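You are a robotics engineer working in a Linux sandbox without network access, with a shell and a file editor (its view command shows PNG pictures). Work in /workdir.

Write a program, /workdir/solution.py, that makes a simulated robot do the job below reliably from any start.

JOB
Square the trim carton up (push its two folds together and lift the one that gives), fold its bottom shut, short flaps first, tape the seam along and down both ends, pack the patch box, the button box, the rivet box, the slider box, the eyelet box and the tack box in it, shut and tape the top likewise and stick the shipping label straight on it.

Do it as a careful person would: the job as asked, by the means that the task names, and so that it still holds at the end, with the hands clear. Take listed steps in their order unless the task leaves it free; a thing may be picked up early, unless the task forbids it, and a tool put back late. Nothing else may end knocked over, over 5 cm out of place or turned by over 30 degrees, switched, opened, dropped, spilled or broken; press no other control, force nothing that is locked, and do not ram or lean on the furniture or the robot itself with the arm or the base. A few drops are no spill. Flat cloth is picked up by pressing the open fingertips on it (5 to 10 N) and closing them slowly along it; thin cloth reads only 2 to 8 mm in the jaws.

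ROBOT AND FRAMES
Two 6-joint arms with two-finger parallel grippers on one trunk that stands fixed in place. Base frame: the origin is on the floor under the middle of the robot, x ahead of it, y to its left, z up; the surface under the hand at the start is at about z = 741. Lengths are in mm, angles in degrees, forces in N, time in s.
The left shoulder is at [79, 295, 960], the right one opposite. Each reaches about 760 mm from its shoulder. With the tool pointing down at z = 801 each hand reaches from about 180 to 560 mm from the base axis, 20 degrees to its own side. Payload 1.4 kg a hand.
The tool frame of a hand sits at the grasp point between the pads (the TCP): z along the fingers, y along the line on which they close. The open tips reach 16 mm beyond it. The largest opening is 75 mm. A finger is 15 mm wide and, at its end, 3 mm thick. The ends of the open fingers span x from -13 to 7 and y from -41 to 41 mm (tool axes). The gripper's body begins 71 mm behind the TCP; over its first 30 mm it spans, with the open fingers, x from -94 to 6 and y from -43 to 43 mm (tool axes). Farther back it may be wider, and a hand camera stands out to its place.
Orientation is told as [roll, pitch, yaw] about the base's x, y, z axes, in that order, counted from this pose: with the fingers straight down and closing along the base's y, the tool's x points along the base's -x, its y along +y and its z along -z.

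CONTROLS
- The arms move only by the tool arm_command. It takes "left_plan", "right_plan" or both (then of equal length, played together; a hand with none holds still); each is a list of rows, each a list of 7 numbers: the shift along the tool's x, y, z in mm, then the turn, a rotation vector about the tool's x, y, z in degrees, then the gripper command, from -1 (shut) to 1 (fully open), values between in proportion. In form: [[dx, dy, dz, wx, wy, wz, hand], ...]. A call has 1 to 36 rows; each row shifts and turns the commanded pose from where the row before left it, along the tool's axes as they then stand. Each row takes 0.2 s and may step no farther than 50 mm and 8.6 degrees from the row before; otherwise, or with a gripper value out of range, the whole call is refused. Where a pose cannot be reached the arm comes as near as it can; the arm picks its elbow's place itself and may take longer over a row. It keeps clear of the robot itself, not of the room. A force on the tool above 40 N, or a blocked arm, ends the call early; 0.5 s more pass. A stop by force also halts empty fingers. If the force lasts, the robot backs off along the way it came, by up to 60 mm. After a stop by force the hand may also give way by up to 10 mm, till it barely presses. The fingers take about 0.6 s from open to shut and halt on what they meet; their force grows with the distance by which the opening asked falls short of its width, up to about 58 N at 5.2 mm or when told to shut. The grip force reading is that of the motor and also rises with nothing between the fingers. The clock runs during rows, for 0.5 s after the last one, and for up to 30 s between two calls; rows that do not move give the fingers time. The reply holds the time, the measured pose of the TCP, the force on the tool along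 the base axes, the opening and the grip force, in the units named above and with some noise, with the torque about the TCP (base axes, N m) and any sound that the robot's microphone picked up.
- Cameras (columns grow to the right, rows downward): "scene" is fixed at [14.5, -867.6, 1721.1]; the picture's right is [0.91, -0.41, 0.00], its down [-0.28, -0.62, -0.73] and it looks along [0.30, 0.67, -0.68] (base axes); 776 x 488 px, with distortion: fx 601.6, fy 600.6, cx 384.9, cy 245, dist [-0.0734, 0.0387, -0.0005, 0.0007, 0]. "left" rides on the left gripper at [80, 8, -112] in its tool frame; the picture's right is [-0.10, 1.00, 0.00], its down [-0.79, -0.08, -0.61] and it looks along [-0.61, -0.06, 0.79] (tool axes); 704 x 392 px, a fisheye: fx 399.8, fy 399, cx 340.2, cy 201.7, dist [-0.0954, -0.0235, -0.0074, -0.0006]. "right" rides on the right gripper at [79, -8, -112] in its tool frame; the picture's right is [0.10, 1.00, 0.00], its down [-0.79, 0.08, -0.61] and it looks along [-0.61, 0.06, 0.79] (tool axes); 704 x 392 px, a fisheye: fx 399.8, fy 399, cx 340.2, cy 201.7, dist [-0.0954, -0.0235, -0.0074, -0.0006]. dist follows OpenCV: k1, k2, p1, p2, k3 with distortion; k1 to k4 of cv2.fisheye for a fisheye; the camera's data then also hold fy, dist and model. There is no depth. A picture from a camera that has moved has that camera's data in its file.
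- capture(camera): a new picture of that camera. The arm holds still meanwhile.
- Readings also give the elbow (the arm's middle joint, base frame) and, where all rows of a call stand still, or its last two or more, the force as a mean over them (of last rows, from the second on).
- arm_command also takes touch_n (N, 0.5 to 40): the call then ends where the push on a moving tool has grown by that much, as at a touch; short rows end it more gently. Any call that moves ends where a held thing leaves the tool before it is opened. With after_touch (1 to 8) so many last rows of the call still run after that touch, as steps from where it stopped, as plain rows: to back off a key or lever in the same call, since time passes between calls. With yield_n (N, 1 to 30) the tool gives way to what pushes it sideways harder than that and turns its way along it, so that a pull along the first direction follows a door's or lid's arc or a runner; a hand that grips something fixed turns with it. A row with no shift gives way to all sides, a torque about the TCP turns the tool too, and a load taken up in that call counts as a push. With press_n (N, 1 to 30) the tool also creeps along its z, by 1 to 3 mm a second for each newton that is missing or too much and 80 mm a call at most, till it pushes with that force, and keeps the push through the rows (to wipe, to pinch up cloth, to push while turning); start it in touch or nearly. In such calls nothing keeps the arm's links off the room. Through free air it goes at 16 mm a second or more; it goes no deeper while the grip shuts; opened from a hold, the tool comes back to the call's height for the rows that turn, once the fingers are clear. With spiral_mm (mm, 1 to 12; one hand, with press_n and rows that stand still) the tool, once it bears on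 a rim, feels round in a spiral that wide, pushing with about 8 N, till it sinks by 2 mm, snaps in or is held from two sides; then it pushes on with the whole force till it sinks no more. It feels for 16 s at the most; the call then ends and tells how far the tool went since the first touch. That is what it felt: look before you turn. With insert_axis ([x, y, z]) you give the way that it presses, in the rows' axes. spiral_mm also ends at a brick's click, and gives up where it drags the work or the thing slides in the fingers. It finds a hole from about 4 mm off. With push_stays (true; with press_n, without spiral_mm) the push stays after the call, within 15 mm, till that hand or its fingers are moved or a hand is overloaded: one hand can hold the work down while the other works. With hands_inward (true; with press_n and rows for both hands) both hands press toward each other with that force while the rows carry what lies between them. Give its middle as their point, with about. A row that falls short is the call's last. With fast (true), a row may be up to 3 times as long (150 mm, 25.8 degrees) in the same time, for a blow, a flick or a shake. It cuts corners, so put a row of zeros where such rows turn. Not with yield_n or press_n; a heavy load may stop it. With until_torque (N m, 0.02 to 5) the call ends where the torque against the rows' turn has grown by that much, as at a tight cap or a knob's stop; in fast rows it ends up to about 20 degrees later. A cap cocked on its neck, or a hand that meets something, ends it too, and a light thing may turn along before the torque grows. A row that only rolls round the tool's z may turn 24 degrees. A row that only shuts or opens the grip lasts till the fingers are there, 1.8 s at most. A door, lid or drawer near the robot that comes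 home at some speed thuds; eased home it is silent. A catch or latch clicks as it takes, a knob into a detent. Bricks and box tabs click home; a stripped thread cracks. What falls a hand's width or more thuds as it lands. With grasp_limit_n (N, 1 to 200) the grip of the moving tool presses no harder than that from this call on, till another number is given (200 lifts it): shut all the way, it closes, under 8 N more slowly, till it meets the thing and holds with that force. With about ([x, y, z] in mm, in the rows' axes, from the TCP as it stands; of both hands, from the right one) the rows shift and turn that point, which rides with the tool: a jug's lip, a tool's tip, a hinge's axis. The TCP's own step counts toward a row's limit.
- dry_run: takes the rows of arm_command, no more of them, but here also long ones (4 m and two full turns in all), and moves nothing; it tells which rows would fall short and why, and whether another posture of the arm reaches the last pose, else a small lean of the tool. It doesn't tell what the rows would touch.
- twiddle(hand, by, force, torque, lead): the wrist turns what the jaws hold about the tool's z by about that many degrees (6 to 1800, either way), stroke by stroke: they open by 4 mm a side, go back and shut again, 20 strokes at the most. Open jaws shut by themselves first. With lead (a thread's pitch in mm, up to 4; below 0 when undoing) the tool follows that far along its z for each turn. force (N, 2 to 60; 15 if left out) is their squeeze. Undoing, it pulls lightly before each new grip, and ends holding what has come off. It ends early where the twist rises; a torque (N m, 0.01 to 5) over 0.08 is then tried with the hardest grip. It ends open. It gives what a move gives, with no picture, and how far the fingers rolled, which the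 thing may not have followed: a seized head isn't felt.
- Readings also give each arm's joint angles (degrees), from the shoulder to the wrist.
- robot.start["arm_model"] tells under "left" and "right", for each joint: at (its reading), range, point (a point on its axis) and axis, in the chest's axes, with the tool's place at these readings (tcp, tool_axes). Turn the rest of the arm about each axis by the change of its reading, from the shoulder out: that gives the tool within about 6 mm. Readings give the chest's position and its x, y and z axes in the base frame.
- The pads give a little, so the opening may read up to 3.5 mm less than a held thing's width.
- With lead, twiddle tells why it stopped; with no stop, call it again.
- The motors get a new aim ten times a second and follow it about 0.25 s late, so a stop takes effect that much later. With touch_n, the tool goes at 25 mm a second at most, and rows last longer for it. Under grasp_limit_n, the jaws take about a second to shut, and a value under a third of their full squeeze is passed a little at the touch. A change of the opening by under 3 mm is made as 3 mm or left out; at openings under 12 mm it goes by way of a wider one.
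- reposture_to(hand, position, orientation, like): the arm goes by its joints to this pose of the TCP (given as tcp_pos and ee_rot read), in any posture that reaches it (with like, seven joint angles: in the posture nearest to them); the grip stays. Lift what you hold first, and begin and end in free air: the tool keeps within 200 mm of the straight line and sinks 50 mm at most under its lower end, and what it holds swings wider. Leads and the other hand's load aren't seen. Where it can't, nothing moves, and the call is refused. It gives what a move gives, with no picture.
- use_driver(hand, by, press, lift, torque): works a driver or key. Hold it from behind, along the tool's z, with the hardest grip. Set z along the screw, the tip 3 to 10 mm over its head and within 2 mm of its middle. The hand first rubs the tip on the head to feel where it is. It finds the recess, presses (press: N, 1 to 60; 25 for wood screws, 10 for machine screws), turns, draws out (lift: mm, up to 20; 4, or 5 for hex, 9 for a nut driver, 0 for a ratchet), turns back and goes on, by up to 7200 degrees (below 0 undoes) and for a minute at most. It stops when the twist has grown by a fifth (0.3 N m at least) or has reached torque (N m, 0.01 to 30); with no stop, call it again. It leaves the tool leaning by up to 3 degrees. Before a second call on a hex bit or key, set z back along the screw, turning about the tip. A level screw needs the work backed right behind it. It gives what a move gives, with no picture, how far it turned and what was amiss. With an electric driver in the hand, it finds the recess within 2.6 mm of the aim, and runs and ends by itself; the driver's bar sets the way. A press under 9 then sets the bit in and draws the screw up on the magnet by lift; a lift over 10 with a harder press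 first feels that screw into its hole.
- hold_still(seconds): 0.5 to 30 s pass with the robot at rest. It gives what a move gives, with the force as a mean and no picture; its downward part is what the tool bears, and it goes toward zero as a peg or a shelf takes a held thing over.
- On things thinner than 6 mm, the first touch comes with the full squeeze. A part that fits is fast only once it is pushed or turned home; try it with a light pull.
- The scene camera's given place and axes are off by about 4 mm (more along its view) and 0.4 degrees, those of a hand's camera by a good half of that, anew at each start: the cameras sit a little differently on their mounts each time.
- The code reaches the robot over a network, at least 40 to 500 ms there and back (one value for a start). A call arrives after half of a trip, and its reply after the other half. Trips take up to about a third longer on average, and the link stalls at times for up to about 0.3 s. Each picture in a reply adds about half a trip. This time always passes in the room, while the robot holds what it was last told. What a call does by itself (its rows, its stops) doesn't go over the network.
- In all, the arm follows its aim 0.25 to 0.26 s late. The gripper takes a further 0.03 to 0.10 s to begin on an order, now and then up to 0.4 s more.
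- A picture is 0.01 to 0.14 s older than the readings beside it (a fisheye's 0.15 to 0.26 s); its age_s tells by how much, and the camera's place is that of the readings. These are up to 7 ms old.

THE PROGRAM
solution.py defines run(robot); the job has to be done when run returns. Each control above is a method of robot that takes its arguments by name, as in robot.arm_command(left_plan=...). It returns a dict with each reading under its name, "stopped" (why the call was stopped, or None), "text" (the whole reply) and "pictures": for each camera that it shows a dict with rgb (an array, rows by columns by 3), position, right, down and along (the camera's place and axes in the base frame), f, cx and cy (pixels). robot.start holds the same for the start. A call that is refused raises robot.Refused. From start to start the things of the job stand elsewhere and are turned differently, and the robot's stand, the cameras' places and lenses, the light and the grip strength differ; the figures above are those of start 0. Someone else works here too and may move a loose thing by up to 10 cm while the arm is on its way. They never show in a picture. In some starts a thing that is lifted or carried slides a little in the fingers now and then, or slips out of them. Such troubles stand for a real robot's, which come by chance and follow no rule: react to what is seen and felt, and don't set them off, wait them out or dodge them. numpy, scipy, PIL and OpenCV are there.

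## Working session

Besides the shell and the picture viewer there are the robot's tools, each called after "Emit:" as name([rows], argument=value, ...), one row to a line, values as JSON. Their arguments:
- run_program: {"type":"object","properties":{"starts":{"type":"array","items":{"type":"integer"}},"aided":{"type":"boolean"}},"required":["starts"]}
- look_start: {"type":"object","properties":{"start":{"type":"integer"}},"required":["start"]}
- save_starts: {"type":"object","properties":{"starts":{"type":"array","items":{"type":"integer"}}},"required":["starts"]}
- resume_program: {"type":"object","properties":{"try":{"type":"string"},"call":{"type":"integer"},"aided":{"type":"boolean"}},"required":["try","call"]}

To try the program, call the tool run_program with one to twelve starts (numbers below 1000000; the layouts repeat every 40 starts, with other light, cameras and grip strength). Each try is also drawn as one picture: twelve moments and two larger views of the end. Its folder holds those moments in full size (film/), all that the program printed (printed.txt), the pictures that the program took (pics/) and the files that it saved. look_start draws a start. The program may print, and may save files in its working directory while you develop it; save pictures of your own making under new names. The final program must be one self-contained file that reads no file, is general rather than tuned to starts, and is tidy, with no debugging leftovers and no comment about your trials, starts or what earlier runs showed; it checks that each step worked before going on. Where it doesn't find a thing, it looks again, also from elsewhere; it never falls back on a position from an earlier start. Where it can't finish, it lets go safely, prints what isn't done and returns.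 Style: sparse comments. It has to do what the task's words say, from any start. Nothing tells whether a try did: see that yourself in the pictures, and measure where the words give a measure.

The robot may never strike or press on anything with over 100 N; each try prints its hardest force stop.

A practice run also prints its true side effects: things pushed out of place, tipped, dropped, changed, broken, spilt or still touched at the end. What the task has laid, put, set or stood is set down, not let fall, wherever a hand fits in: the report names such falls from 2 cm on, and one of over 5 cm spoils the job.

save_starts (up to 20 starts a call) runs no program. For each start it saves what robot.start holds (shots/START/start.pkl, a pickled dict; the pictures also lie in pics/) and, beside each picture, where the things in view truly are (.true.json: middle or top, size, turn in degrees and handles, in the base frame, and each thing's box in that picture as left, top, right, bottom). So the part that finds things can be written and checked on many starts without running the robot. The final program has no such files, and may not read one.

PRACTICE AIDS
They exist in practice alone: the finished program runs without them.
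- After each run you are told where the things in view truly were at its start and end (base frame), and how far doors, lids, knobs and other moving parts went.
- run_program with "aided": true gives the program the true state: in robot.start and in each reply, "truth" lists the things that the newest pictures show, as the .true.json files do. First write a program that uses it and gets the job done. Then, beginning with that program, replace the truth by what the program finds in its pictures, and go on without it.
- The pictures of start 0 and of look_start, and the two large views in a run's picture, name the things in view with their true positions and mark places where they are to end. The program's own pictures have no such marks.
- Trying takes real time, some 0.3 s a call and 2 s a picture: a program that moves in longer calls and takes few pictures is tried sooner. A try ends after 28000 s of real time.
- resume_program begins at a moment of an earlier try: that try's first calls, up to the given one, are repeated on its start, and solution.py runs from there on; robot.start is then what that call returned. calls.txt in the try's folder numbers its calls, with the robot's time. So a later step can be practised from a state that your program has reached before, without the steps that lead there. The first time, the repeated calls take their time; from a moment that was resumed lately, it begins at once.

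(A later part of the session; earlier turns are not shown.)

```bash
cd /workdir && cat runs/018_start7/log.txt; ls runs/018_start7/pics/*.png | tr '\n' ' '; python3 mont.py tmp/m.png 3 0.7 runs/018_start7/pics/*_left.png
```

```text
r 14 330,-450,1000 0,-25,5 e -10,2,-14 1,4,0 F 2,-1,-2 w 21.8  
      gun {'centre': [374.0, -434.0, 991.0], 'yaw': 3.0, 'tilt': 3, 'foot_top_z': [953.0, 1028.0], 'handles': [[282.0, -456.0, 996.0]]}
r 18 410,-175,1063 32,61,-61 e -3,-3,-21 -4,3,0 F -3,0,-5 w 21.8  
      gun {'centre': [431.0, -190.0, 984.0], 'yaw': -25.0, 'tilt': 84, 'foot_top_z': [819.0, 1149.0], 'handles': [[394.0, -180.0, 1071.0]]}
r 20 410,-175,1013 32,61,-61 e -3,-3,-18 -4,3,0 F 0,0,-3 w 21.8  
      gun {'centre': [432.0, -189.0, 938.0], 'yaw': -24.0, 'tilt': 84, 'foot_top_z': [772.0, 1103.0], 'handles': [[395.0, -180.0, 1025.0]]}
  settle 2 {'right': [-0.3, 0.3, -1.3]}
r 26 413,-174,1002 46,62,-49 e -4,-1,-18 -4,3,0 F 0,-1,-3 w 21.8  
      gun {'centre': [436.0, -180.0, 927.0], 'yaw': -5.0, 'tilt': 88, 'foot_top_z': [762.0, 1093.0], 'handles': [[392.0, -178.0, 1012.0]]}
r 27 413,-174,982 46,62,-49 e -2,0,-10 -3,2,0 F 0,-1,-3 w 21.8  
      gun {'centre': [440.0, -178.0, 917.0], 'yaw': -1.0, 'tilt': 90, 'foot_top_z': [751.0, 1082.0], 'handles': [[394.0, -178.0, 1000.0]]}
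r 29 413,-174,967 46,62,-49 e 0,1,3 -1,0,0 F 1,-1,3 w 21.8  
      gun {'centre': [443.0, -175.0, 917.0], 'yaw': 5.0, 'tilt': 92, 'foot_top_z': [750.0, 1083.0], 'handles': [[394.0, -178.0, 998.0]]}
r 31 383,-174,967 46,62,-49 e 4,2,2 0,-2,0 F 4,-2,2 w 21.8  
      gun {'centre': [419.0, -172.0, 917.0], 'yaw': 8.0, 'tilt': 93, 'foot_top_z': [750.0, 1084.0], 'handles': [[367.0, -177.0, 996.0]]}
r 33 353,-174,967 46,62,-49 e 4,1,1 0,-3,0 F 2,-1,1 w 21.8  
      gun {'centre': [390.0, -173.0, 917.0], 'yaw': 8.0, 'tilt': 93, 'foot_top_z': [750.0, 1084.0], 'handles': [[337.0, -178.0, 995.0]]}
r 35 323,-174,967 46,62,-49 e 4,-1,1 0,-3,0 F 3,-1,1 w 21.8  
      gun {'centre': [360.0, -174.0, 917.0], 'yaw': 8.0, 'tilt': 93, 'foot_top_z': [750.0, 1083.0], 'handles': [[306.0, -180.0, 995.0]]}
r 38 313,-174,1002 46,62,-49 e -6,1,-17 -2,3,0 F 1,0,-5 w 21.8  
      gun {'centre': [334.0, -176.0, 927.0], 'yaw': 2.0, 'tilt': 90, 'foot_top_z': [762.0, 1093.0], 'handles': [[290.0, -178.0, 1011.0]]}
r 40 313,-174,1032 46,62,-49 e -5,1,-17 -2,4,0 F 0,1,-6 w 21.8  
      gun {'centre': [335.0, -176.0, 957.0], 'yaw': 2.0, 'tilt': 90, 'foot_top_z': [792.0, 1122.0], 'handles': [[291.0, -178.0, 1041.0]]}
r 42 313,-174,1062 46,62,-49 e -3,1,-18 -2,3,0 F 0,0,-6 w 21.8  
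      gun {'centre': [336.0, -177.0, 987.0], 'yaw': 2.0, 'tilt': 90, 'foot_top_z': [821.0, 1152.0], 'handles': [[292.0, -178.0, 1071.0]]}
[{'name': 'red tape gun', 'centre': [336.0, -177.0, 987.0], 'size': [307.0, 125.0, 58.0], 'yaw': 2.0, 'tilt': 90, 'foot_top_z': [821.0, 1152.0], 'handles': [[292.0, -178.0, 1071.0]]}]
runs/018_start7/pics/017_left.png runs/018_start7/pics/018_scene.png runs/018_start7/pics/020_left.png runs/018_start7/pics/022_left.png runs/018_start7/pics/025_left.png runs/018_start7/pics/027_left.png runs/018_start7/pics/029_left.png runs/018_start7/pics/032_left.png runs/018_start7/pics/033_scene.png runs/018_start7/pics/035_left.png runs/018_start7/pics/037_left.png runs/018_start7/pics/040_left.png runs/018_start7/pics/041_scene.png 
```

View /workdir/tmp/m.png

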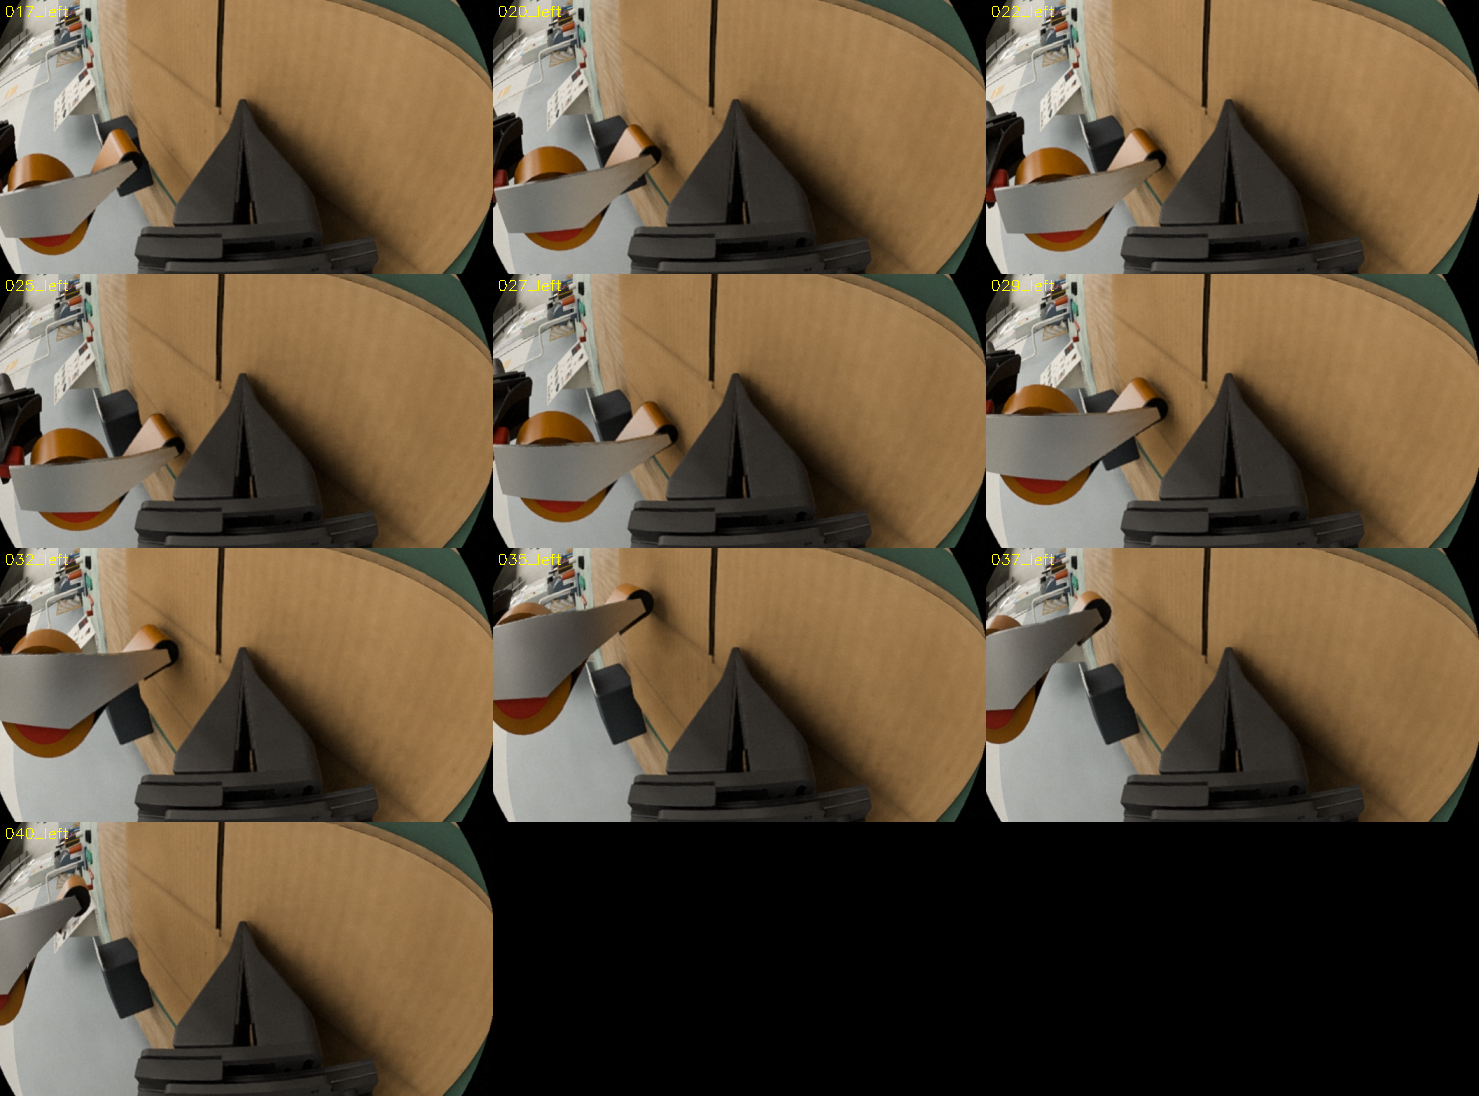

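```bash
cd /workdir && cat > t1.py <<'EOF'

def gunR(m, phi):
    f = math.radians(phi)
    gx = -EZ*math.cos(f) - m*math.sin(f); gy = -m*math.cos(f) + EZ*math.sin(f)
    return np.column_stack([gx, gy, np.cross(gx, gy)])

def run(robot):
    b = Bot(robot)
    b.tell = lambda: print("      gun", {k: v for k, v in b.truth.get("red tape gun", {}).items() if k in ("centre","tilt","yaw","foot_top_z")})
    hR = rpy(0,-25,0); hp = V(-35,0,-5)
    b.cmd["right"] = V(313,-174,1062), rpy(46,62,-49); b.grip["right"] = -1
    RO = V(169,-24,0); m = V(-1,0,0)
    def at(x,y,z,phi):
        G = gunR(m, phi)
        return V(x,y,z) + G @ (hp-RO), G @ hR
    for phi, x0, z in ((15,430,690),(-30,350,715),(45,440,720)):
        b.go(right=at(x0,-190,820,phi))
        b.go(right=at(x0,-190,z,phi), step=12)
        b.snap("left")
        b.go(right=at(x0-60,-190,z,phi), step=8)
        b.snap("left")
        b.go(right=at(x0-60,-190,820,phi), step=12)
        b.snap("left")
    print([t for t in b.truth.values() if "tape" in t["name"]])
EOF
cat base.py bot0.py t1.py > solution.py; tail -1 runs/018_start7/calls.txt
```

```text
34 42.6 s capture
```

Emit:
resume_program(try="runs/018_start7", call=33, aided=true)

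```text
start 7: the program crashed; ended at 54 s after 7 calls; force stops 0; side effects: tc carton left bottom is still touched; tc gun is still touched; picture: runs/019_start7/film.png
truly, at the start (base frame, mm): trim carton middle [406.0, -35.0, 743.0], turned -93.0 degrees; patch box middle [633.0, 15.0, 759.0], turned -124.0 degrees; trim carton inside top [361.0, -33.0, 829.0], turned -93.0 degrees; button box middle [359.0, 185.0, 757.0], turned 148.0 degrees; rivet box middle [633.0, 206.0, 755.0], turned -108.0 degrees; slider box middle [594.0, 301.0, 755.0], turned -48.0 degrees; eyelet box middle [635.0, -131.0, 754.0], turned 81.0 degrees; tack box middle [361.0, 346.0, 754.0], turned 72.0 degrees; shipping label middle [516.0, -414.0, 815.0], turned -85.0 degrees; trim carton front bottom flap middle [312.0, -30.0, 743.0], turned to 0.0 degrees (shut 90.0, open 0.0); trim carton left bottom flap middle [318.0, 5.0, 750.0], turned to 0.0 degrees (shut 90.0, open 0.0); trim carton left wall middle [408.0, 1.0, 750.0], turned to 2.0 degrees (shut 90.0, open 0.0); trim carton back bottom flap middle [305.0, -200.0, 753.0], turned to 0.0 degrees (shut 90.0, open 0.0); trim carton back wall middle [398.0, -204.0, 753.0], turned to 178.0 degrees (shut 90.0, open 0.0); trim carton right bottom flap middle [307.0, -235.0, 746.0], turned to -0.0 degrees (shut 90.0, open 0.0); trim carton right wall middle [397.0, -240.0, 746.0], turned to 2.0 degrees (shut 90.0, open 0.0)
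truly, at the end (base frame, mm): trim carton middle [407.0, -36.0, 743.0], turned -93.0 degrees; patch box middle [633.0, 15.0, 759.0], turned -124.0 degrees; trim carton inside top [362.0, -34.0, 829.0], turned -93.0 degrees; button box middle [359.0, 185.0, 757.0], turned 148.0 degrees; rivet box middle [633.0, 206.0, 755.0], turned -108.0 degrees; slider box middle [594.0, 301.0, 755.0], turned -48.0 degrees; eyelet box middle [635.0, -131.0, 754.0], turned 81.0 degrees; tack box middle [361.0, 346.0, 754.0], turned 72.0 degrees; shipping label middle [516.0, -414.0, 815.0], turned -85.0 degrees; trim carton front bottom flap middle [313.0, -32.0, 743.0], turned to -0.0 degrees (shut 90.0, open 0.0); trim carton left bottom flap middle [318.0, 3.0, 749.0], turned to 0.3 degrees (shut 90.0, open 0.0); trim carton left wall middle [408.0, -1.0, 750.0], turned to 2.0 degrees (shut 90.0, open 0.0); red tape gun middle [360.0, -192.0, 946.0], turned -13.0 degrees; trim carton left top flap middle [498.0, -5.0, 750.0], turned to 0.0 degrees (shut 90.0, open 0.0); trim carton back bottom flap middle [306.0, -202.0, 753.0], turned to 0.0 degrees (shut 90.0, open 0.0); trim carton back wall middle [399.0, -206.0, 753.0], turned to 178.0 degrees (shut 90.0, open 0.0)
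truly, parts that move: trim carton front bottom flap turns from 90 (shut) to 0 (open) degrees: 0 at the start, 0 to 0 on the way, -0 at the end; trim carton left bottom flap turns from 90 (shut) to 0 (open) degrees: 0 at the start, 0 to 0.3 on the way, 0.3 at the end; trim carton left wall turns from 90 (shut) to 0 (open) degrees: 2 at the start, 2 to 2 on the way, 2 at the end; trim carton back bottom flap turns from 90 (shut) to 0 (open) degrees: 0 at the start, 0 to 0 on the way, 0 at the end; trim carton back wall turns from 90 (shut) to 0 (open) degrees: 178 at the start, 178 to 178 on the way, 178 at the end; trim carton right bottom flap turns from 90 (shut) to 0 (open) degrees: -0 at the start, -0 to -0 on the way, -0 at the end; trim carton right wall turns from 90 (shut) to 0 (open) degrees: 2 at the start, 2 to 2 on the way, 2 at the end; trim carton front top flap turns from 90 (shut) to 0 (open) degrees: 0 at the start, 0 to 0 on the way, 0 at the end
Traceback (most recent call last):
  File "solution.py", line 294, in run
    b.go(right=at(x0,-190,820,phi))
    ~~~~^^^^^^^^^^^^^^^^^^^^^^^^^^^
  File "solution.py", line 230, in go
    return self.play({s: self.line(self.cmd[s], t, t[2] if len(t) > 2 else self.grip[s], n) for s, t in tg.items()}, **kw)
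           ~~~~~~~~~^^^^^^^^^^^^^^^^^^^^^^^^^^^^^^^^^^^^^^^^^^^^^^^^^^^^^^^^^^^^^^^^^^^^^^^^^^^^^^^^^^^^^^^^^^^^^^^^^^^^^^
  File "solution.py", line 190, in play
    raise RuntimeError("unreachable")
RuntimeError: unreachable
```

```bash
cd /workdir && cat runs/019_start7/log.txt;  python3 mont.py tmp/m.png 3 0.7 runs/019_start7/pics/*_left.png
```

```text
r 44 400,-185,1023 32,61,-61 e -8,-1,-17 -3,3,1 F -4,0,-4 w 21.8  
      gun {'centre': [416.0, -196.0, 948.0], 'yaw': -20.0, 'tilt': 85, 'foot_top_z': [782.0, 1113.0]}
r 47 400,-185,893 32,61,-61 e 16,-1,67 11,-11,0 F -1,-1,15 w 21.8  
      gun {'centre': [451.0, -179.0, 915.0], 'yaw': 21.0, 'tilt': 101, 'foot_top_z': [748.0, 1082.0]}
r 50 340,-185,893 32,61,-61 e 24,-1,52 10,-20,1 F 2,0,11 w 21.8  
      gun {'centre': [408.0, -179.0, 908.0], 'yaw': 15.0, 'tilt': 99, 'foot_top_z': [747.0, 1070.0]}
r 53 340,-185,1023 32,61,-61 e -4,0,-19 -2,3,1 F 0,0,-5 w 21.8  
      gun {'centre': [360.0, -192.0, 946.0], 'yaw': -13.0, 'tilt': 87, 'foot_top_z': [780.0, 1111.0]}
UNREACHABLE right [ 451. -185.  991.] [ -44.   57. -129.] [-8. 45. 74. 88. 29. 75.] 35
```

View /workdir/tmp/m.png

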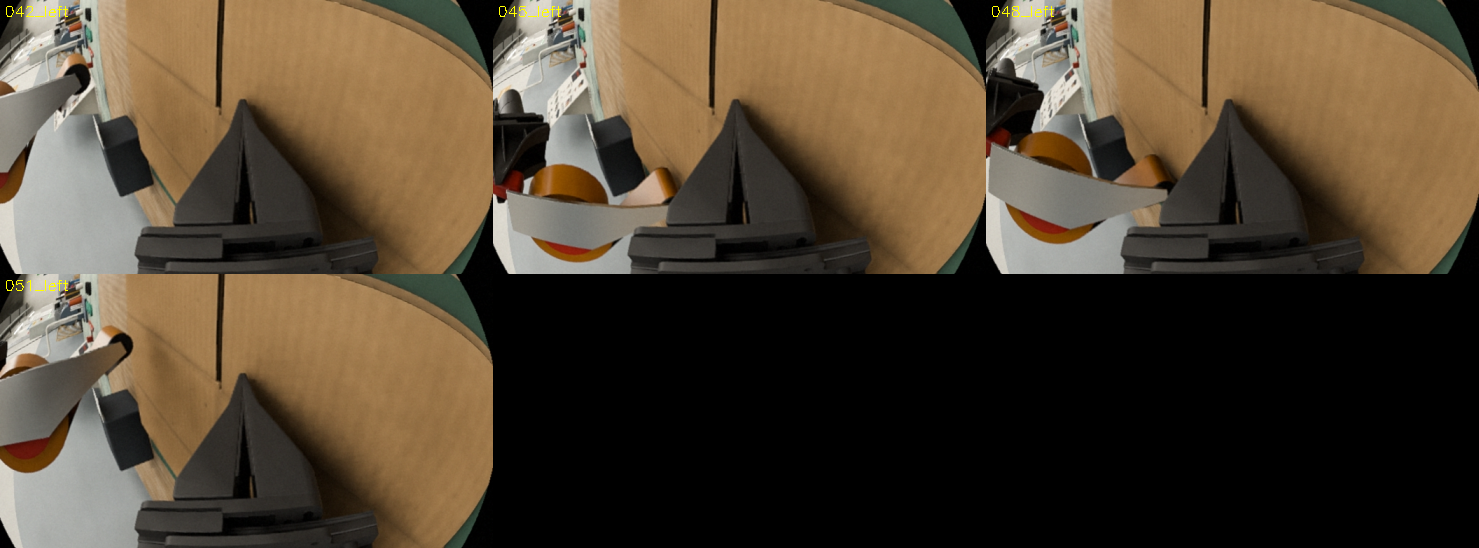

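```bash
cd /workdir && python3 - <<'EOF'
from dev import *
ims=[]
for f in ('023','025','028','030','032','035'):
    im=cv2.imread(f'runs/004_start0/pics/{f}_right.png')[::-1,::-1,::-1]
    ims.append(im)
save('tmp/c.png',ims,2)
EOF
```

```text
(no output)
```

View /workdir/tmp/c.png

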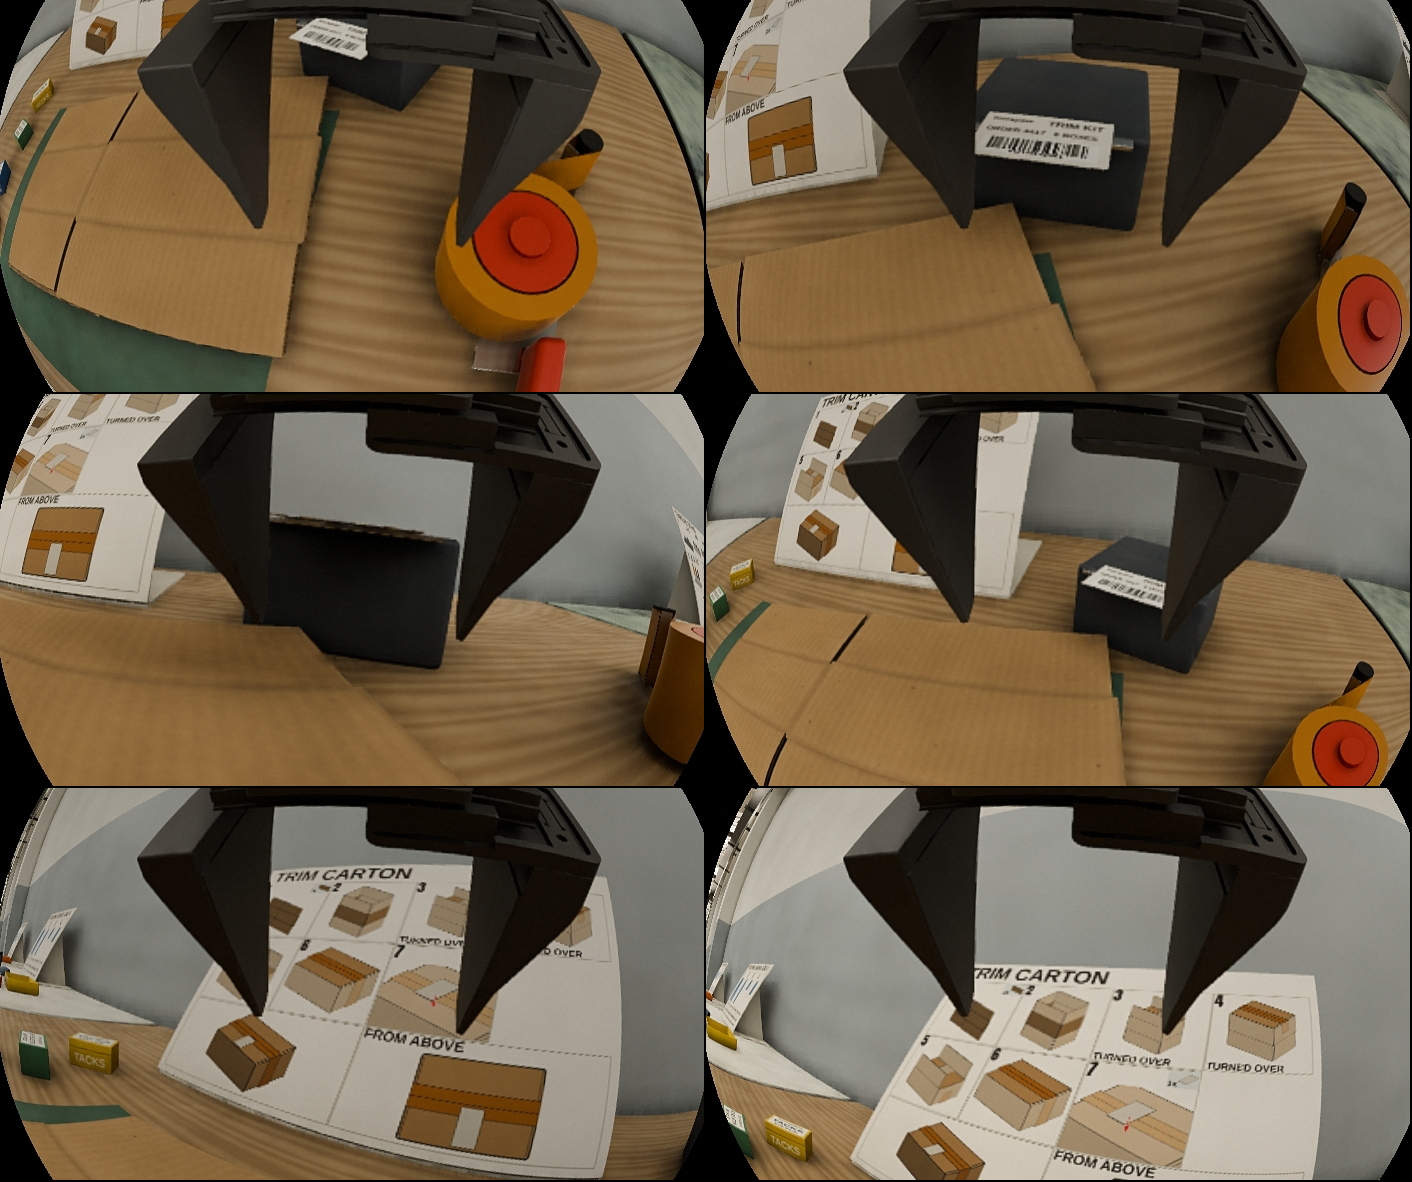

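```bash
cd /workdir && python3 - <<'EOF'
from dev import *
im=np.full((700,1300,3),255,np.uint8)
px=lambda p:(int(600-p[1]),int(830-p[0]))
def rect(c,sz,yaw,col,th=1):
    P=[V(*c[:2],0)+rz(yaw)@V(a*sz[0]/2,b*sz[1]/2,0) for a,b in ((1,1),(1,-1),(-1,-1),(-1,1))]
    cv2.polylines(im,[np.array([px(p) for p in P])],True,col,th)
for x in range(200,800,100): cv2.line(im,px((x,600)),px((x,-700)),(220,220,220)); cv2.putText(im,str(x),px((x,600)),0,0.4,(0,0,0))
for y in range(-600,600,100): cv2.line(im,px((130,y)),px((830,y)),(220,220,220)); cv2.putText(im,str(y),px((140,y)),0,0.4,(0,0,0))
for s in range(20):
    T=truth(s); n=0
    for k,t in T.items():
        if k.endswith(' box'): rect(t['centre'],t['size'],t['yaw'],(0,0,255)); cv2.putText(im,str(s),px(V(*t['centre'])+V(-4,6,0)),0,0.35,(0,0,160)); n+=1
        if k=='shipping label':
            c=V(*t['centre'])+rz(t['yaw']+90)@V(61,0,0); rect(c,(110,110),t['yaw'],(0,0,0)); cv2.putText(im,str(s),px(c),0,0.35,(0,0,0))
        if k=='trim carton':
            c=V(*t['centre']); cv2.circle(im,px(c),3,(200,100,0),-1); cv2.putText(im,str(s),px(c+V(4,-3,0)),0,0.4,(200,100,0))
        if 'leaflet' in k: rect(t['centre'],t['size'],t['yaw'],(0,160,0))
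    print(s,n,[k for k in T if not k.startswith('trim') and not k.endswith('box')],end='; ')
save('tmp/c.png',im)
EOF
```

```text
0 6 ['shipping label']; 1 6 ['shipping label']; 2 6 ['shipping label']; 3 6 ['shipping label']; 4 6 ['shipping label']; 5 6 ['shipping label']; 6 6 ['shipping label']; 7 6 ['shipping label']; 8 6 ['shipping label']; 9 6 ['shipping label']; 10 6 ['shipping label']; 11 6 ['shipping label']; 12 6 ['shipping label']; 13 6 ['shipping label']; 14 6 ['shipping label']; 15 6 ['shipping label']; 16 6 ['shipping label']; 17 6 ['shipping label']; 18 6 ['shipping label']; 19 6 ['shipping label']; 
```

View /workdir/tmp/c.png

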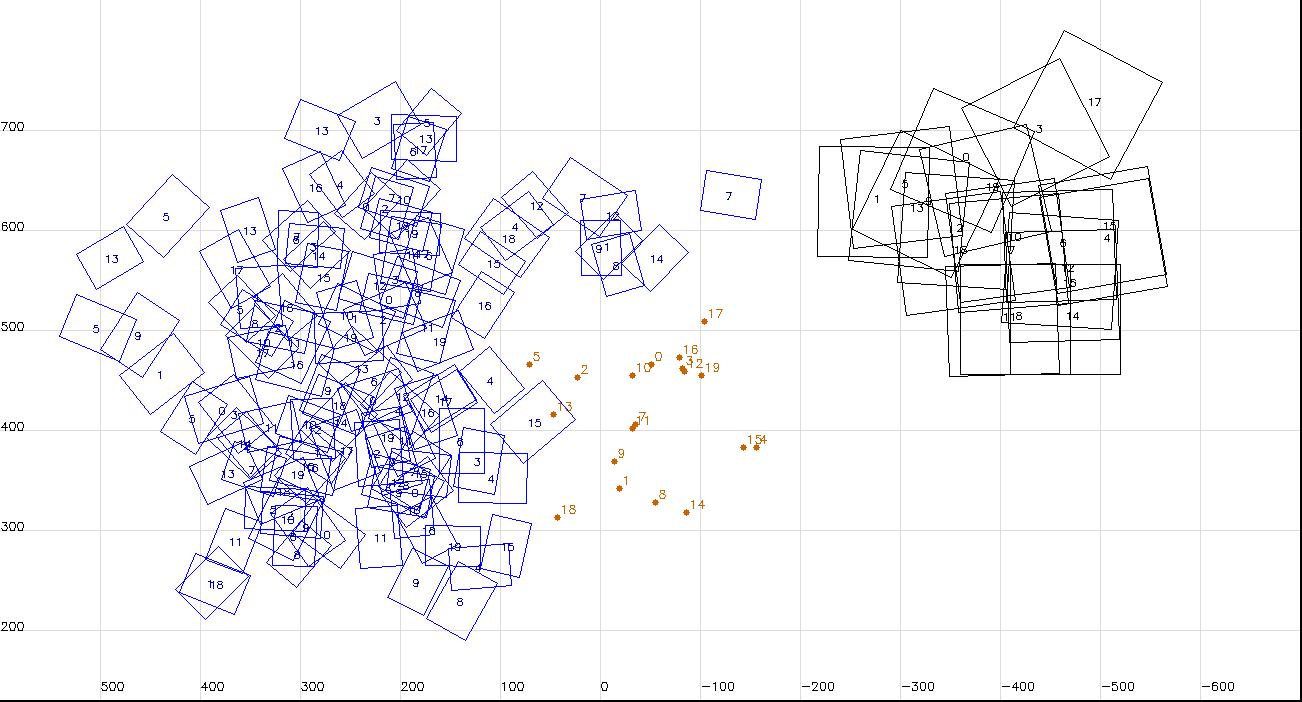

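```bash
cd /workdir && cat > k3.py <<'EOF'
from dev import *
# carton frame: X = depth(w at start), Y = left, Z = up
def clamp(side,b,a0,roll=0):
    sg=1 if side=='left' else -1
    n=V(0,-sg,0); t=turn(V(0,1,0),a0)@V(1,0,0)
    z=n*math.cos(math.radians(b))+t*math.sin(math.radians(b))
    R=axes(z,-t)
    return V(0,sg*(120+16),0)*1.0-0*z, R
def check(c0,yaw0,c1,yaw1,b,a0,rot=90):
    res=[]
    for side in SIDES:
        hp,hR=clamp(side,b,a0); q=None; mg=99
        for f,z in [(0,828),(0,915),(0.25,915),(0.5,915),(0.75,915),(1,915),(1,876)]:
            C=rz(yaw0+(yaw1-yaw0)*f)@turn(V(0,1,0),rot*f); c=V(*(V(*c0)+(V(*c1)-V(*c0))*f),z)
            if q is None: q,e=reach(side,c+C@hp,C@hR)
            else: q,e=KIN[side].ik(c+C@hp,C@hR,q,15)
            mg=min(mg,KIN[side].margin(q),q[2]-25) if e<1 else -e
            if e>1: break
        res.append(int(mg))
    return min(res),res
for b in (15,25,35):
  for a0 in (-45,-20,0,20):
    print('b',b,'a0',a0,' | '.join('%d,%d'%tuple(check(c0,y0,c1,y1,b,a0)[1]) for c0,y0,c1,y1 in [((415,0),0,(400,-70),0),((415,0),0,(400,-70),30),((400,-70),0,(400,-70),15),((320,70),0,(400,-70),0),((466,100),0,(400,-70),0),((383,-120),-7,(400,-120),0),((509,-90),-33,(400,-70),0),((400,-70),30,(400,-70),30)]))
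EOF
python3 k3.py
```

```text
b 15 a0 -45 -250,-250 | -250,-250 | -186,-390 | -152,-290 | -223,-100 | -148,-158 | -93,-252 | -393,-236
b 15 a0 -20 -131,-131 | -131,-131 | -109,-244 | -105,-207 | -177,-37 | -76,-148 | -45,-184 | -372,-294
b 15 a0 0 -36,-37 | -36,-37 | -49,-16 | -15,-140 | -8,2 | -20,-32 | -33,-128 | -346,-221
b 15 a0 20 -44,3 | -48,-17 | -37,-44 | -44,-75 | -44,3 | -16,-36 | -45,-75 | -313,-183
b 25 a0 -45 -335,-335 | -335,-335 | -301,-506 | -518,-439 | -336,-176 | -241,-539 | -100,-405 | -413,-144
b 25 a0 -20 -180,-180 | -180,-180 | -178,-257 | -392,-339 | -196,-85 | -133,-368 | -40,-311 | -545,-206
b 25 a0 0 -68,-68 | -68,-68 | -86,-65 | -122,-215 | -8,-13 | -50,-87 | -6,-197 | -406,-150
b 25 a0 20 2,8 | -24,-95 | -12,-94 | 2,-100 | 2,8 | -23,-9 | -32,-92 | -299,-85
b 35 a0 -45 -515,-515 | -515,-515 | -468,-536 | -392,-267 | -431,-279 | -391,-513 | -76,-523 | -215,-150
b 35 a0 -20 -259,-259 | -259,-259 | -282,-298 | -416,-454 | -198,-142 | -208,-423 | -20,-413 | -303,-130
b 35 a0 0 -110,-110 | -110,-110 | -135,-104 | -196,-308 | -34,-42 | -87,-140 | 7,-295 | -419,-93
b 35 a0 20 4,4 | -14,-27 | -11,-73 | 7,-137 | 7,10 | -3,1 | 7,-113 | -250,-23
```

```bash
cd /workdir && cat > k4.py <<'EOF'
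from k3 import *
# direction map: b (angle from wall normal) x a (0 = forward, 90 = down, 180 = backward)
for side,p in (('left',V(400,70,830)),('left',V(400,70,915)),('right',V(400,-200,830)),('right',V(400,-200,915)),('left',V(400,136,830)),('left',V(400,136,915)),('left',V(330,136,915)),('left',V(470,136,830))):
    print(side,p)
    for b in (10,25,40,55):
        row=[]
        for a in range(-30,200,15):
            hp,hR=clamp(side,b,a); best=-99
            for r in (-90,-45,0,45,90,180):
                q,e=reach(side,p,hR@rz(r))
                if e<1: best=max(best,min(KIN[side].margin(q),q[2]-25))
            row.append('%3d'%best if best>-99 else '  .')
        print('  b',b,' '.join(row))
print('       ',' '.join('%3d'%a for a in range(-30,200,15)))
EOF
time python3 k4.py
```

```text
b 15 a0 -45 -250,-250 | -250,-250 | -186,-390 | -152,-290 | -223,-100 | -148,-158 | -93,-252 | -393,-236
b 15 a0 -20 -131,-131 | -131,-131 | -109,-244 | -105,-207 | -177,-37 | -76,-148 | -45,-184 | -372,-294
b 15 a0 0 -36,-37 | -36,-37 | -49,-16 | -15,-140 | -8,2 | -20,-32 | -33,-128 | -346,-221
b 15 a0 20 -44,3 | -48,-17 | -37,-44 | -44,-75 | -44,3 | -16,-36 | -45,-75 | -313,-183
b 25 a0 -45 -335,-335 | -335,-335 | -301,-506 | -518,-439 | -336,-176 | -241,-539 | -100,-405 | -413,-144
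b 25 a0 -20 -180,-180 | -180,-180 | -178,-257 | -392,-339 | -196,-85 | -133,-368 | -40,-311 | -545,-206
b 25 a0 0 -68,-68 | -68,-68 | -86,-65 | -122,-215 | -8,-13 | -50,-87 | -6,-197 | -406,-150
b 25 a0 20 2,8 | -24,-95 | -12,-94 | 2,-100 | 2,8 | -23,-9 | -32,-92 | -299,-85
b 35 a0 -45 -515,-515 | -515,-515 | -468,-536 | -392,-267 | -431,-279 | -391,-513 | -76,-523 | -215,-150
b 35 a0 -20 -259,-259 | -259,-259 | -282,-298 | -416,-454 | -198,-142 | -208,-423 | -20,-413 | -303,-130
b 35 a0 0 -110,-110 | -110,-110 | -135,-104 | -196,-308 | -34,-42 | -87,-140 | 7,-295 | -419,-93
b 35 a0 20 4,4 | -14,-27 | -11,-73 | 7,-137 | 7,10 | -3,1 | 7,-113 | -250,-23
left [400.  70. 830.]
  b 10   .   .   .   3  13  17  18  16  13  11   8   6   3   0   .   .
  b 25   .   .   .   0  18  34  32  31  27  23  19  17  12   .   .   .
  b 40   .   .   .   .  22  35  44  45  42  36  32  14   .   .   .   .
  b 55   .   .   .   .  24  34  46  60  57  40  19   3   .   .   .   .
left [400.  70. 915.]
  b 10   .   .   8  19  18  20  18  16  13  11   8   6   3   0   .   .
  b 25   .   .   1  22  33  34  35  31  27  23  19  17   2   .   .   .
  b 40   .   .   .  21  30  39  48  48  42  36  19   4   .   .   .   .
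  b 55   .   .   .  20  29  41  54  59  44  25   9   .   .   .   .   .
right [ 400. -200.  830.]
  b 10   .   .   .   1   4   6   9  11  14  13   5   .   .   .   .   .
  b 25   .   .   .  13  16  17  19  22  25  26  13   1   .   .   .   .
  b 40   .   .   .   5  29  34  35  37  38  30  14   .   .   .   .   .
  b 55   .   .   .   .  19  29  42  53  46  30  12   .   .   .   .   .
right [ 400. -200.  915.]
  b 10   .   .   .   1   4   6   9  11   8   1   .   .   .   .   .   .
  b 25   .   .   1  14  16  17  19  22  25  13   1   .   .   .   .   .
  b 40   .   .   .  23  30  34  35  37  32  16   1   .   .   .   .   .
  b 55   .   .   .  14  24  37  51  48  32  15   .   .   .   .   .   .
left [400. 136. 830.]
  b 10   .   .   .   8   9   9   8   8   8   8   8   8   6   .   .   .
  b 25   .   .   .   4  25  24  26  25  23  23  23  14   .   .   .   .
  b 40   .   .   .   .  24  33  41  42  39  37  25   6   .   .   .   .
  b 55   .   .   .   .  19  29  42  56  53  34  18   .   .   .   .   .
left [400. 136. 915.]
  b 10   .   .   7   9   9   9   8   8   8   8   8   8   .   .   .   .
  b 25   .   .   0  25  25  26  26  25  23  23  17   2   .   .   .   .
  b 40   .   .   .  21  28  38  41  42  39  25  11   .   .   .   .   .
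  b 55   .   .   .  14  24  37  51  55  38  21   4   .   .   .   .   .
left [330. 136. 915.]
  b 10   .   .   .   8   8   9   9   8   8   8   8   9   7   .   .   .
  b 25   .   .   .  14  19  25  24  25  23  23  23  12   0   .   .   .
  b 40   .   .   .   5  12  23  34  40  39  34  20   5   .   .   .   .
  b 55   .   .   .   0  11  23  36  49  43  27  13   .   .   .   .   .
left [470. 136. 830.]
  b 10   .   .   5   8   9   8   8   8   8   8   8   5   .   .   .   .
  b 25   .   .   .  18  24  27  25  24  23  23  16   .   .   .   .   .
  b 40   .   .   .  11  37  42  41  41  38  27  10   .   .   .   .   .
  b 55   .   .   .   8  35  46  58  55  45  22   2   .   .   .   .   .
        -30 -15   0  15  30  45  60  75  90 105 120 135 150 165 180 195
real	1m6.922s
user	1m7.080s
sys	0m0.028s
```

```bash
cd /workdir && sed -i 's/^for b in (15,25,35):/for b in ():/' k3.py && cat >> bot0.py <<'EOF'

def true_pose(b):
    cur = {x["name"]: x for x in b.last.get("truth", [])} or b.truth
    L = {"": (0,-86.5), "front": (0,-86.5), "back": (0,86.5), "left": (121.5,0), "right": (-121.5,0)}
    A, B = [], []
    for n, t in cur.items():
        k = n.split()
        if n == "trim carton": A.append((0,-86.5,0)); B.append(t["centre"])
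        elif n.startswith("trim carton") and k[-1] == "wall": A.append((*L[k[2]],0)); B.append(t["centre"])
        elif n.startswith("trim carton") and k[-1] == "flap":
            A.append((*L[k[2]], (50.5 if k[2] in ("front","back") else 47) * (1 if k[3] == "top" else -1))); B.append(t["pivot"])
    A, B = np.array(A, float), np.array(B, float)
    if len(A) < 3: return None
    r, e = Rot.align_vectors(B - B.mean(0), A - A.mean(0))
    R = r.as_matrix()
    return B.mean(0) - R @ A.mean(0), R, e / len(A) ** .5

def tell2(b):
    t = true_pose(b)
    cur = {x["name"]: x for x in b.last.get("truth", [])} or b.truth
    print("      C", t and (I(t[0]), "e1", I(t[1][:,0]*100), "e3", I(t[1][:,2]*100), round(t[2],1)), " ".join("%s=%.0f" % ("".join(w[0] for w in n.split()[2:]), v["now"]) for n, v in sorted(cur.items()) if "now" in v and abs(v["now"]) > 1.5))
Bot.tell = tell2

def gunR(m, phi):
    f = math.radians(phi)
    gx = -EZ*math.cos(f) - m*math.sin(f); gy = -m*math.cos(f) + EZ*math.sin(f)
    return np.column_stack([gx, gy, np.cross(gx, gy)])
cos = lambda a: math.cos(math.radians(a))
sin = lambda a: math.sin(math.radians(a))
EY = V(0,1,0); EX = V(1,0,0)

def clamp(side, c, yaw, a, gap, b=35, off=V(0,0,0)):
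    sg = 1 if side == "left" else -1
    Y = rz(yaw)
    n = Y @ V(0,-sg,0); t = Y @ turn(EY, a) @ EX
    R = axes(n * cos(b) + t * sin(b), -t)
    return c + off - n * (123 + gap) - R @ V(3, 0, 16), R, 0.8
EOF
sed -i 's/        r = self.r.capture(camera=c)/        r = self.last = self.r.capture(camera=c)/' bot0.py
cat > t1.py <<'EOF'

def run(robot):
    b = Bot(robot)
    b.snap("scene"); b.tell()
    c, C, _ = true_pose(b)
    yaw = math.degrees(math.atan2(-C[0,0], C[1,0]))
    a0 = 30
    both = lambda *a, **k: {s: clamp(s, *a, **k) for s in SIDES}
    up = V(0,0,18)
    b.go(right=(V(380,-260,960), rpy(0,-15,0)))
    b.move(**both(c+V(0,0,60), yaw, a0+15, 50))
    b.go(**both(c+up, yaw, a0, 20))
    b.settle(**both(c+up, yaw, a0, 20), tol=2, tries=2)
    bias = {s: (b.cmd[s][0] - clamp(s, c+up, yaw, a0, 20)[0]) for s in SIDES}
    both = lambda *a, **k: {s: (clamp(s, *a, **k)[0] + bias[s],) + clamp(s, *a, **k)[1:] for s in SIDES}
    b.go(**both(c+up, yaw, a0, -5), step=8)
    b.go(**both(c+up, yaw, a0, -25), step=8)
    b.snap("scene")
    c1 = V(400,-40,0)
    for f, z in ((0,880),(0.25,925),(0.5,925),(0.75,925),(1,905),(1,872)):
        cc = c + (c1-c)*f; cc[2] = z
        b.go(**both(cc + turn(EY, 90*f) @ up, yaw*(1-f), a0+90*f, -25), step=15)
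    b.snap("scene")
    cc = cc + V(18,0,0)
    b.go(**both(cc, 0, a0+90, 30), step=10)
    b.go(**both(cc+V(0,0,40), 0, a0+60, 70))
    b.snap("scene"); b.tell()
EOF
cat base.py bot0.py t1.py > solution.py
```

```text
(no output)
```

Emit:
resume_program(try="runs/014_start7", call=29, aided=true)

```text
start 7: the program crashed; ended at 57 s after 1 calls; force stops 0; side effects: none; picture: runs/020_start7/film.png
truly, at the start (base frame, mm): trim carton middle [406.0, -35.0, 743.0], turned -93.0 degrees; patch box middle [633.0, 15.0, 759.0], turned -124.0 degrees; trim carton inside top [361.0, -33.0, 829.0], turned -93.0 degrees; button box middle [359.0, 185.0, 757.0], turned 148.0 degrees; rivet box middle [633.0, 206.0, 755.0], turned -108.0 degrees; slider box middle [594.0, 301.0, 755.0], turned -48.0 degrees; eyelet box middle [635.0, -131.0, 754.0], turned 81.0 degrees; tack box middle [361.0, 346.0, 754.0], turned 72.0 degrees; shipping label middle [516.0, -414.0, 815.0], turned -85.0 degrees; trim carton front bottom flap middle [312.0, -30.0, 743.0], turned to 0.0 degrees (shut 90.0, open 0.0); trim carton left bottom flap middle [318.0, 5.0, 750.0], turned to 0.0 degrees (shut 90.0, open 0.0); trim carton left wall middle [408.0, 1.0, 750.0], turned to 2.0 degrees (shut 90.0, open 0.0); trim carton back bottom flap middle [305.0, -200.0, 753.0], turned to 0.0 degrees (shut 90.0, open 0.0); trim carton back wall middle [398.0, -204.0, 753.0], turned to 178.0 degrees (shut 90.0, open 0.0); trim carton right bottom flap middle [307.0, -235.0, 746.0], turned to -0.0 degrees (shut 90.0, open 0.0); trim carton right wall middle [397.0, -240.0, 746.0], turned to 2.0 degrees (shut 90.0, open 0.0)
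truly, at the end (base frame, mm): trim carton middle [415.0, -1.0, 743.0], turned -92.0 degrees; patch box middle [633.0, 15.0, 759.0], turned -124.0 degrees; button box middle [358.0, 188.0, 757.0], turned 149.0 degrees; slider box middle [594.0, 301.0, 755.0], turned -48.0 degrees; eyelet box middle [635.0, -131.0, 754.0], turned 81.0 degrees; tack box middle [361.0, 346.0, 754.0], turned 72.0 degrees; shipping label middle [516.0, -414.0, 815.0], turned -85.0 degrees; trim carton right wall middle [411.0, -124.0, 830.0], turned to 88.9 degrees (shut 90.0, open 0.0); trim carton right bottom flap middle [321.0, -121.0, 829.0], turned to -0.0 degrees (shut 90.0, open 0.0); trim carton left wall middle [419.0, 119.0, 830.0], turned to 88.9 degrees (shut 90.0, open 0.0); trim carton right top flap middle [501.0, -127.0, 829.0], turned to 0.0 degrees (shut 90.0, open 0.0); trim carton left bottom flap middle [329.0, 122.0, 830.0], turned to 0.0 degrees (shut 90.0, open 0.0); trim carton left top flap middle [509.0, 116.0, 830.0], turned to 0.0 degrees (shut 90.0, open 0.0); trim carton back wall middle [415.0, -4.0, 916.0], turned to 91.1 degrees (shut 90.0, open 0.0); trim carton back bottom flap middle [321.0, -1.0, 916.0], turned to 0.0 degrees (shut 90.0, open 0.0); trim carton back top flap middle [509.0, -7.0, 916.0], turned to 0.0 degrees (shut 90.0, open 0.0)
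truly, parts that move: trim carton front bottom flap turns from 90 (shut) to 0 (open) degrees: 0 at the start, 0 to 0 on the way, 0 at the end; trim carton left bottom flap turns from 90 (shut) to 0 (open) degrees: 0 at the start, 0 to 0 on the way, 0 at the end; trim carton left wall turns from 90 (shut) to 0 (open) degrees: 2 at the start, 2 to 88.9 on the way, 88.9 at the end; trim carton back bottom flap turns from 90 (shut) to 0 (open) degrees: 0 at the start, 0 to 0 on the way, 0 at the end; trim carton back wall turns from 90 (shut) to 0 (open) degrees: 178 at the start, 91.1 to 178 on the way, 91.1 at the end; trim carton right bottom flap turns from 90 (shut) to 0 (open) degrees: -0 at the start, -0 to -0 on the way, -0 at the end; trim carton right wall turns from 90 (shut) to 0 (open) degrees: 2 at the start, 2 to 88.9 on the way, 88.9 at the end; trim carton right top flap turns from 90 (shut) to 0 (open) degrees: 0 at the start, 0 to 0 on the way, 0 at the end
Traceback (most recent call last):
  File "solution.py", line 324, in run
    b.go(right=(V(380,-260,960), rpy(0,-15,0)))
    ~~~~^^^^^^^^^^^^^^^^^^^^^^^^^^^^^^^^^^^^^^^
  File "solution.py", line 230, in go
    return self.play({s: self.line(self.cmd[s], t, t[2] if len(t) > 2 else self.grip[s], n) for s, t in tg.items()}, **kw)
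           ~~~~~~~~~^^^^^^^^^^^^^^^^^^^^^^^^^^^^^^^^^^^^^^^^^^^^^^^^^^^^^^^^^^^^^^^^^^^^^^^^^^^^^^^^^^^^^^^^^^^^^^^^^^^^^^
  File "solution.py", line 189, in play
    if not all(self.ok(s, paths[s]) for s in paths):
           ~~~^^^^^^^^^^^^^^^^^^^^^^^^^^^^^^^^^^^^^
  File "solution.py", line 189, in <genexpr>
    if not all(self.ok(s, paths[s]) for s in paths):
               ~~~~~~~^^^^^^^^^^^^^
  File "solution.py", line 180, in ok
    q = self.q(s)
  File "solution.py", line 163, in q
    return np.array(self.last[s + "_joint angles"])[Kin.J]
                    ~~~~~~~~~^^^^^^^^^^^^^^^^^^^^^
KeyError: 'right_joint angles'
```

```bash
cd /workdir && sed -i 's/        r = self.last = self.r.capture(camera=c)/        r = self.r.capture(camera=c); self.last = {**self.last, **r}/' bot0.py && cat base.py bot0.py t1.py > solution.py
```

```text
(no output)
```

Emit:
resume_program(try="runs/014_start7", call=29, aided=true)

```text
start 7: the program ran to its end; ended at 81 s after 18 calls; force stops 0; side effects: none; picture: runs/021_start7/film.png
truly, at the start (base frame, mm): trim carton middle [406.0, -35.0, 743.0], turned -93.0 degrees; patch box middle [633.0, 15.0, 759.0], turned -124.0 degrees; trim carton inside top [361.0, -33.0, 829.0], turned -93.0 degrees; button box middle [359.0, 185.0, 757.0], turned 148.0 degrees; rivet box middle [633.0, 206.0, 755.0], turned -108.0 degrees; slider box middle [594.0, 301.0, 755.0], turned -48.0 degrees; eyelet box middle [635.0, -131.0, 754.0], turned 81.0 degrees; tack box middle [361.0, 346.0, 754.0], turned 72.0 degrees; shipping label middle [516.0, -414.0, 815.0], turned -85.0 degrees; trim carton front bottom flap middle [312.0, -30.0, 743.0], turned to 0.0 degrees (shut 90.0, open 0.0);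 trim carton left bottom flap middle [318.0, 5.0, 750.0], turned to 0.0 degrees (shut 90.0, open 0.0); trim carton left wall middle [408.0, 1.0, 750.0], turned to 2.0 degrees (shut 90.0, open 0.0); trim carton back bottom flap middle [305.0, -200.0, 753.0], turned to 0.0 degrees (shut 90.0, open 0.0); trim carton back wall middle [398.0, -204.0, 753.0], turned to 178.0 degrees (shut 90.0, open 0.0); trim carton right bottom flap middle [307.0, -235.0, 746.0], turned to -0.0 degrees (shut 90.0, open 0.0); trim carton right wall middle [397.0, -240.0, 746.0], turned to 2.0 degrees (shut 90.0, open 0.0)
truly, at the end (base frame, mm): trim carton middle [482.0, 38.0, 851.0], turned -121.0 degrees; patch box middle [634.0, 14.0, 759.0], turned -124.0 degrees; button box middle [358.0, 188.0, 757.0], turned 149.0 degrees; slider box middle [594.0, 301.0, 755.0], turned -48.0 degrees; eyelet box middle [635.0, -131.0, 754.0], turned 81.0 degrees; tack box middle [361.0, 346.0, 754.0], turned 72.0 degrees; shipping label middle [516.0, -414.0, 815.0], turned -85.0 degrees; trim carton front bottom flap middle [401.0, 85.0, 851.0], turned to 1.1 degrees (shut 90.0, open 0.0); trim carton back top flap middle [474.0, -160.0, 853.0], turned to -1.2 degrees (shut 90.0, open 0.0); trim carton left bottom flap middle [388.0, 55.0, 960.0], turned to 1.2 degrees (shut 90.0, open 0.0); trim carton back wall middle [394.0, -112.0, 853.0], turned to 116.8 degrees (shut 90.0, open 0.0); trim carton left wall middle [465.0, 10.0, 961.0], turned to 63.2 degrees (shut 90.0, open 0.0); trim carton back bottom flap middle [313.0, -64.0, 853.0], turned to -0.0 degrees (shut 90.0, open 0.0); trim carton right wall middle [410.0, -84.0, 743.0], turned to 63.2 degrees (shut 90.0, open 0.0); trim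 carton front top flap middle [562.0, -11.0, 851.0], turned to 1.3 degrees (shut 90.0, open 0.0); trim carton left top flap middle [543.0, -36.0, 962.0], turned to -1.2 degrees (shut 90.0, open 0.0)
truly, parts that move: trim carton front bottom flap turns from 90 (shut) to 0 (open) degrees: 0 at the start, -2.5 to 1.1 on the way, 1.1 at the end; trim carton left bottom flap turns from 90 (shut) to 0 (open) degrees: 0 at the start, 0 to 5.3 on the way, 1.2 at the end; trim carton left wall turns from 90 (shut) to 0 (open) degrees: 2 at the start, 2 to 122.6 on the way, 63.2 at the end; trim carton back bottom flap turns from 90 (shut) to 0 (open) degrees: 0 at the start, 0 to 0 on the way, -0 at the end; trim carton back wall turns from 90 (shut) to 0 (open) degrees: 178 at the start, 57.4 to 178 on the way, 116.8 at the end; trim carton right bottom flap turns from 90 (shut) to 0 (open) degrees: -0 at the start, -1.2 to -0 on the way, -1.2 at the end; trim carton right wall turns from 90 (shut) to 0 (open) degrees: 2 at the start, 2 to 122.6 on the way, 63.2 at the end; trim carton right top flap turns from 90 (shut) to 0 (open) degrees: 0 at the start, 0 to 5.1 on the way, 1 at the end
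```

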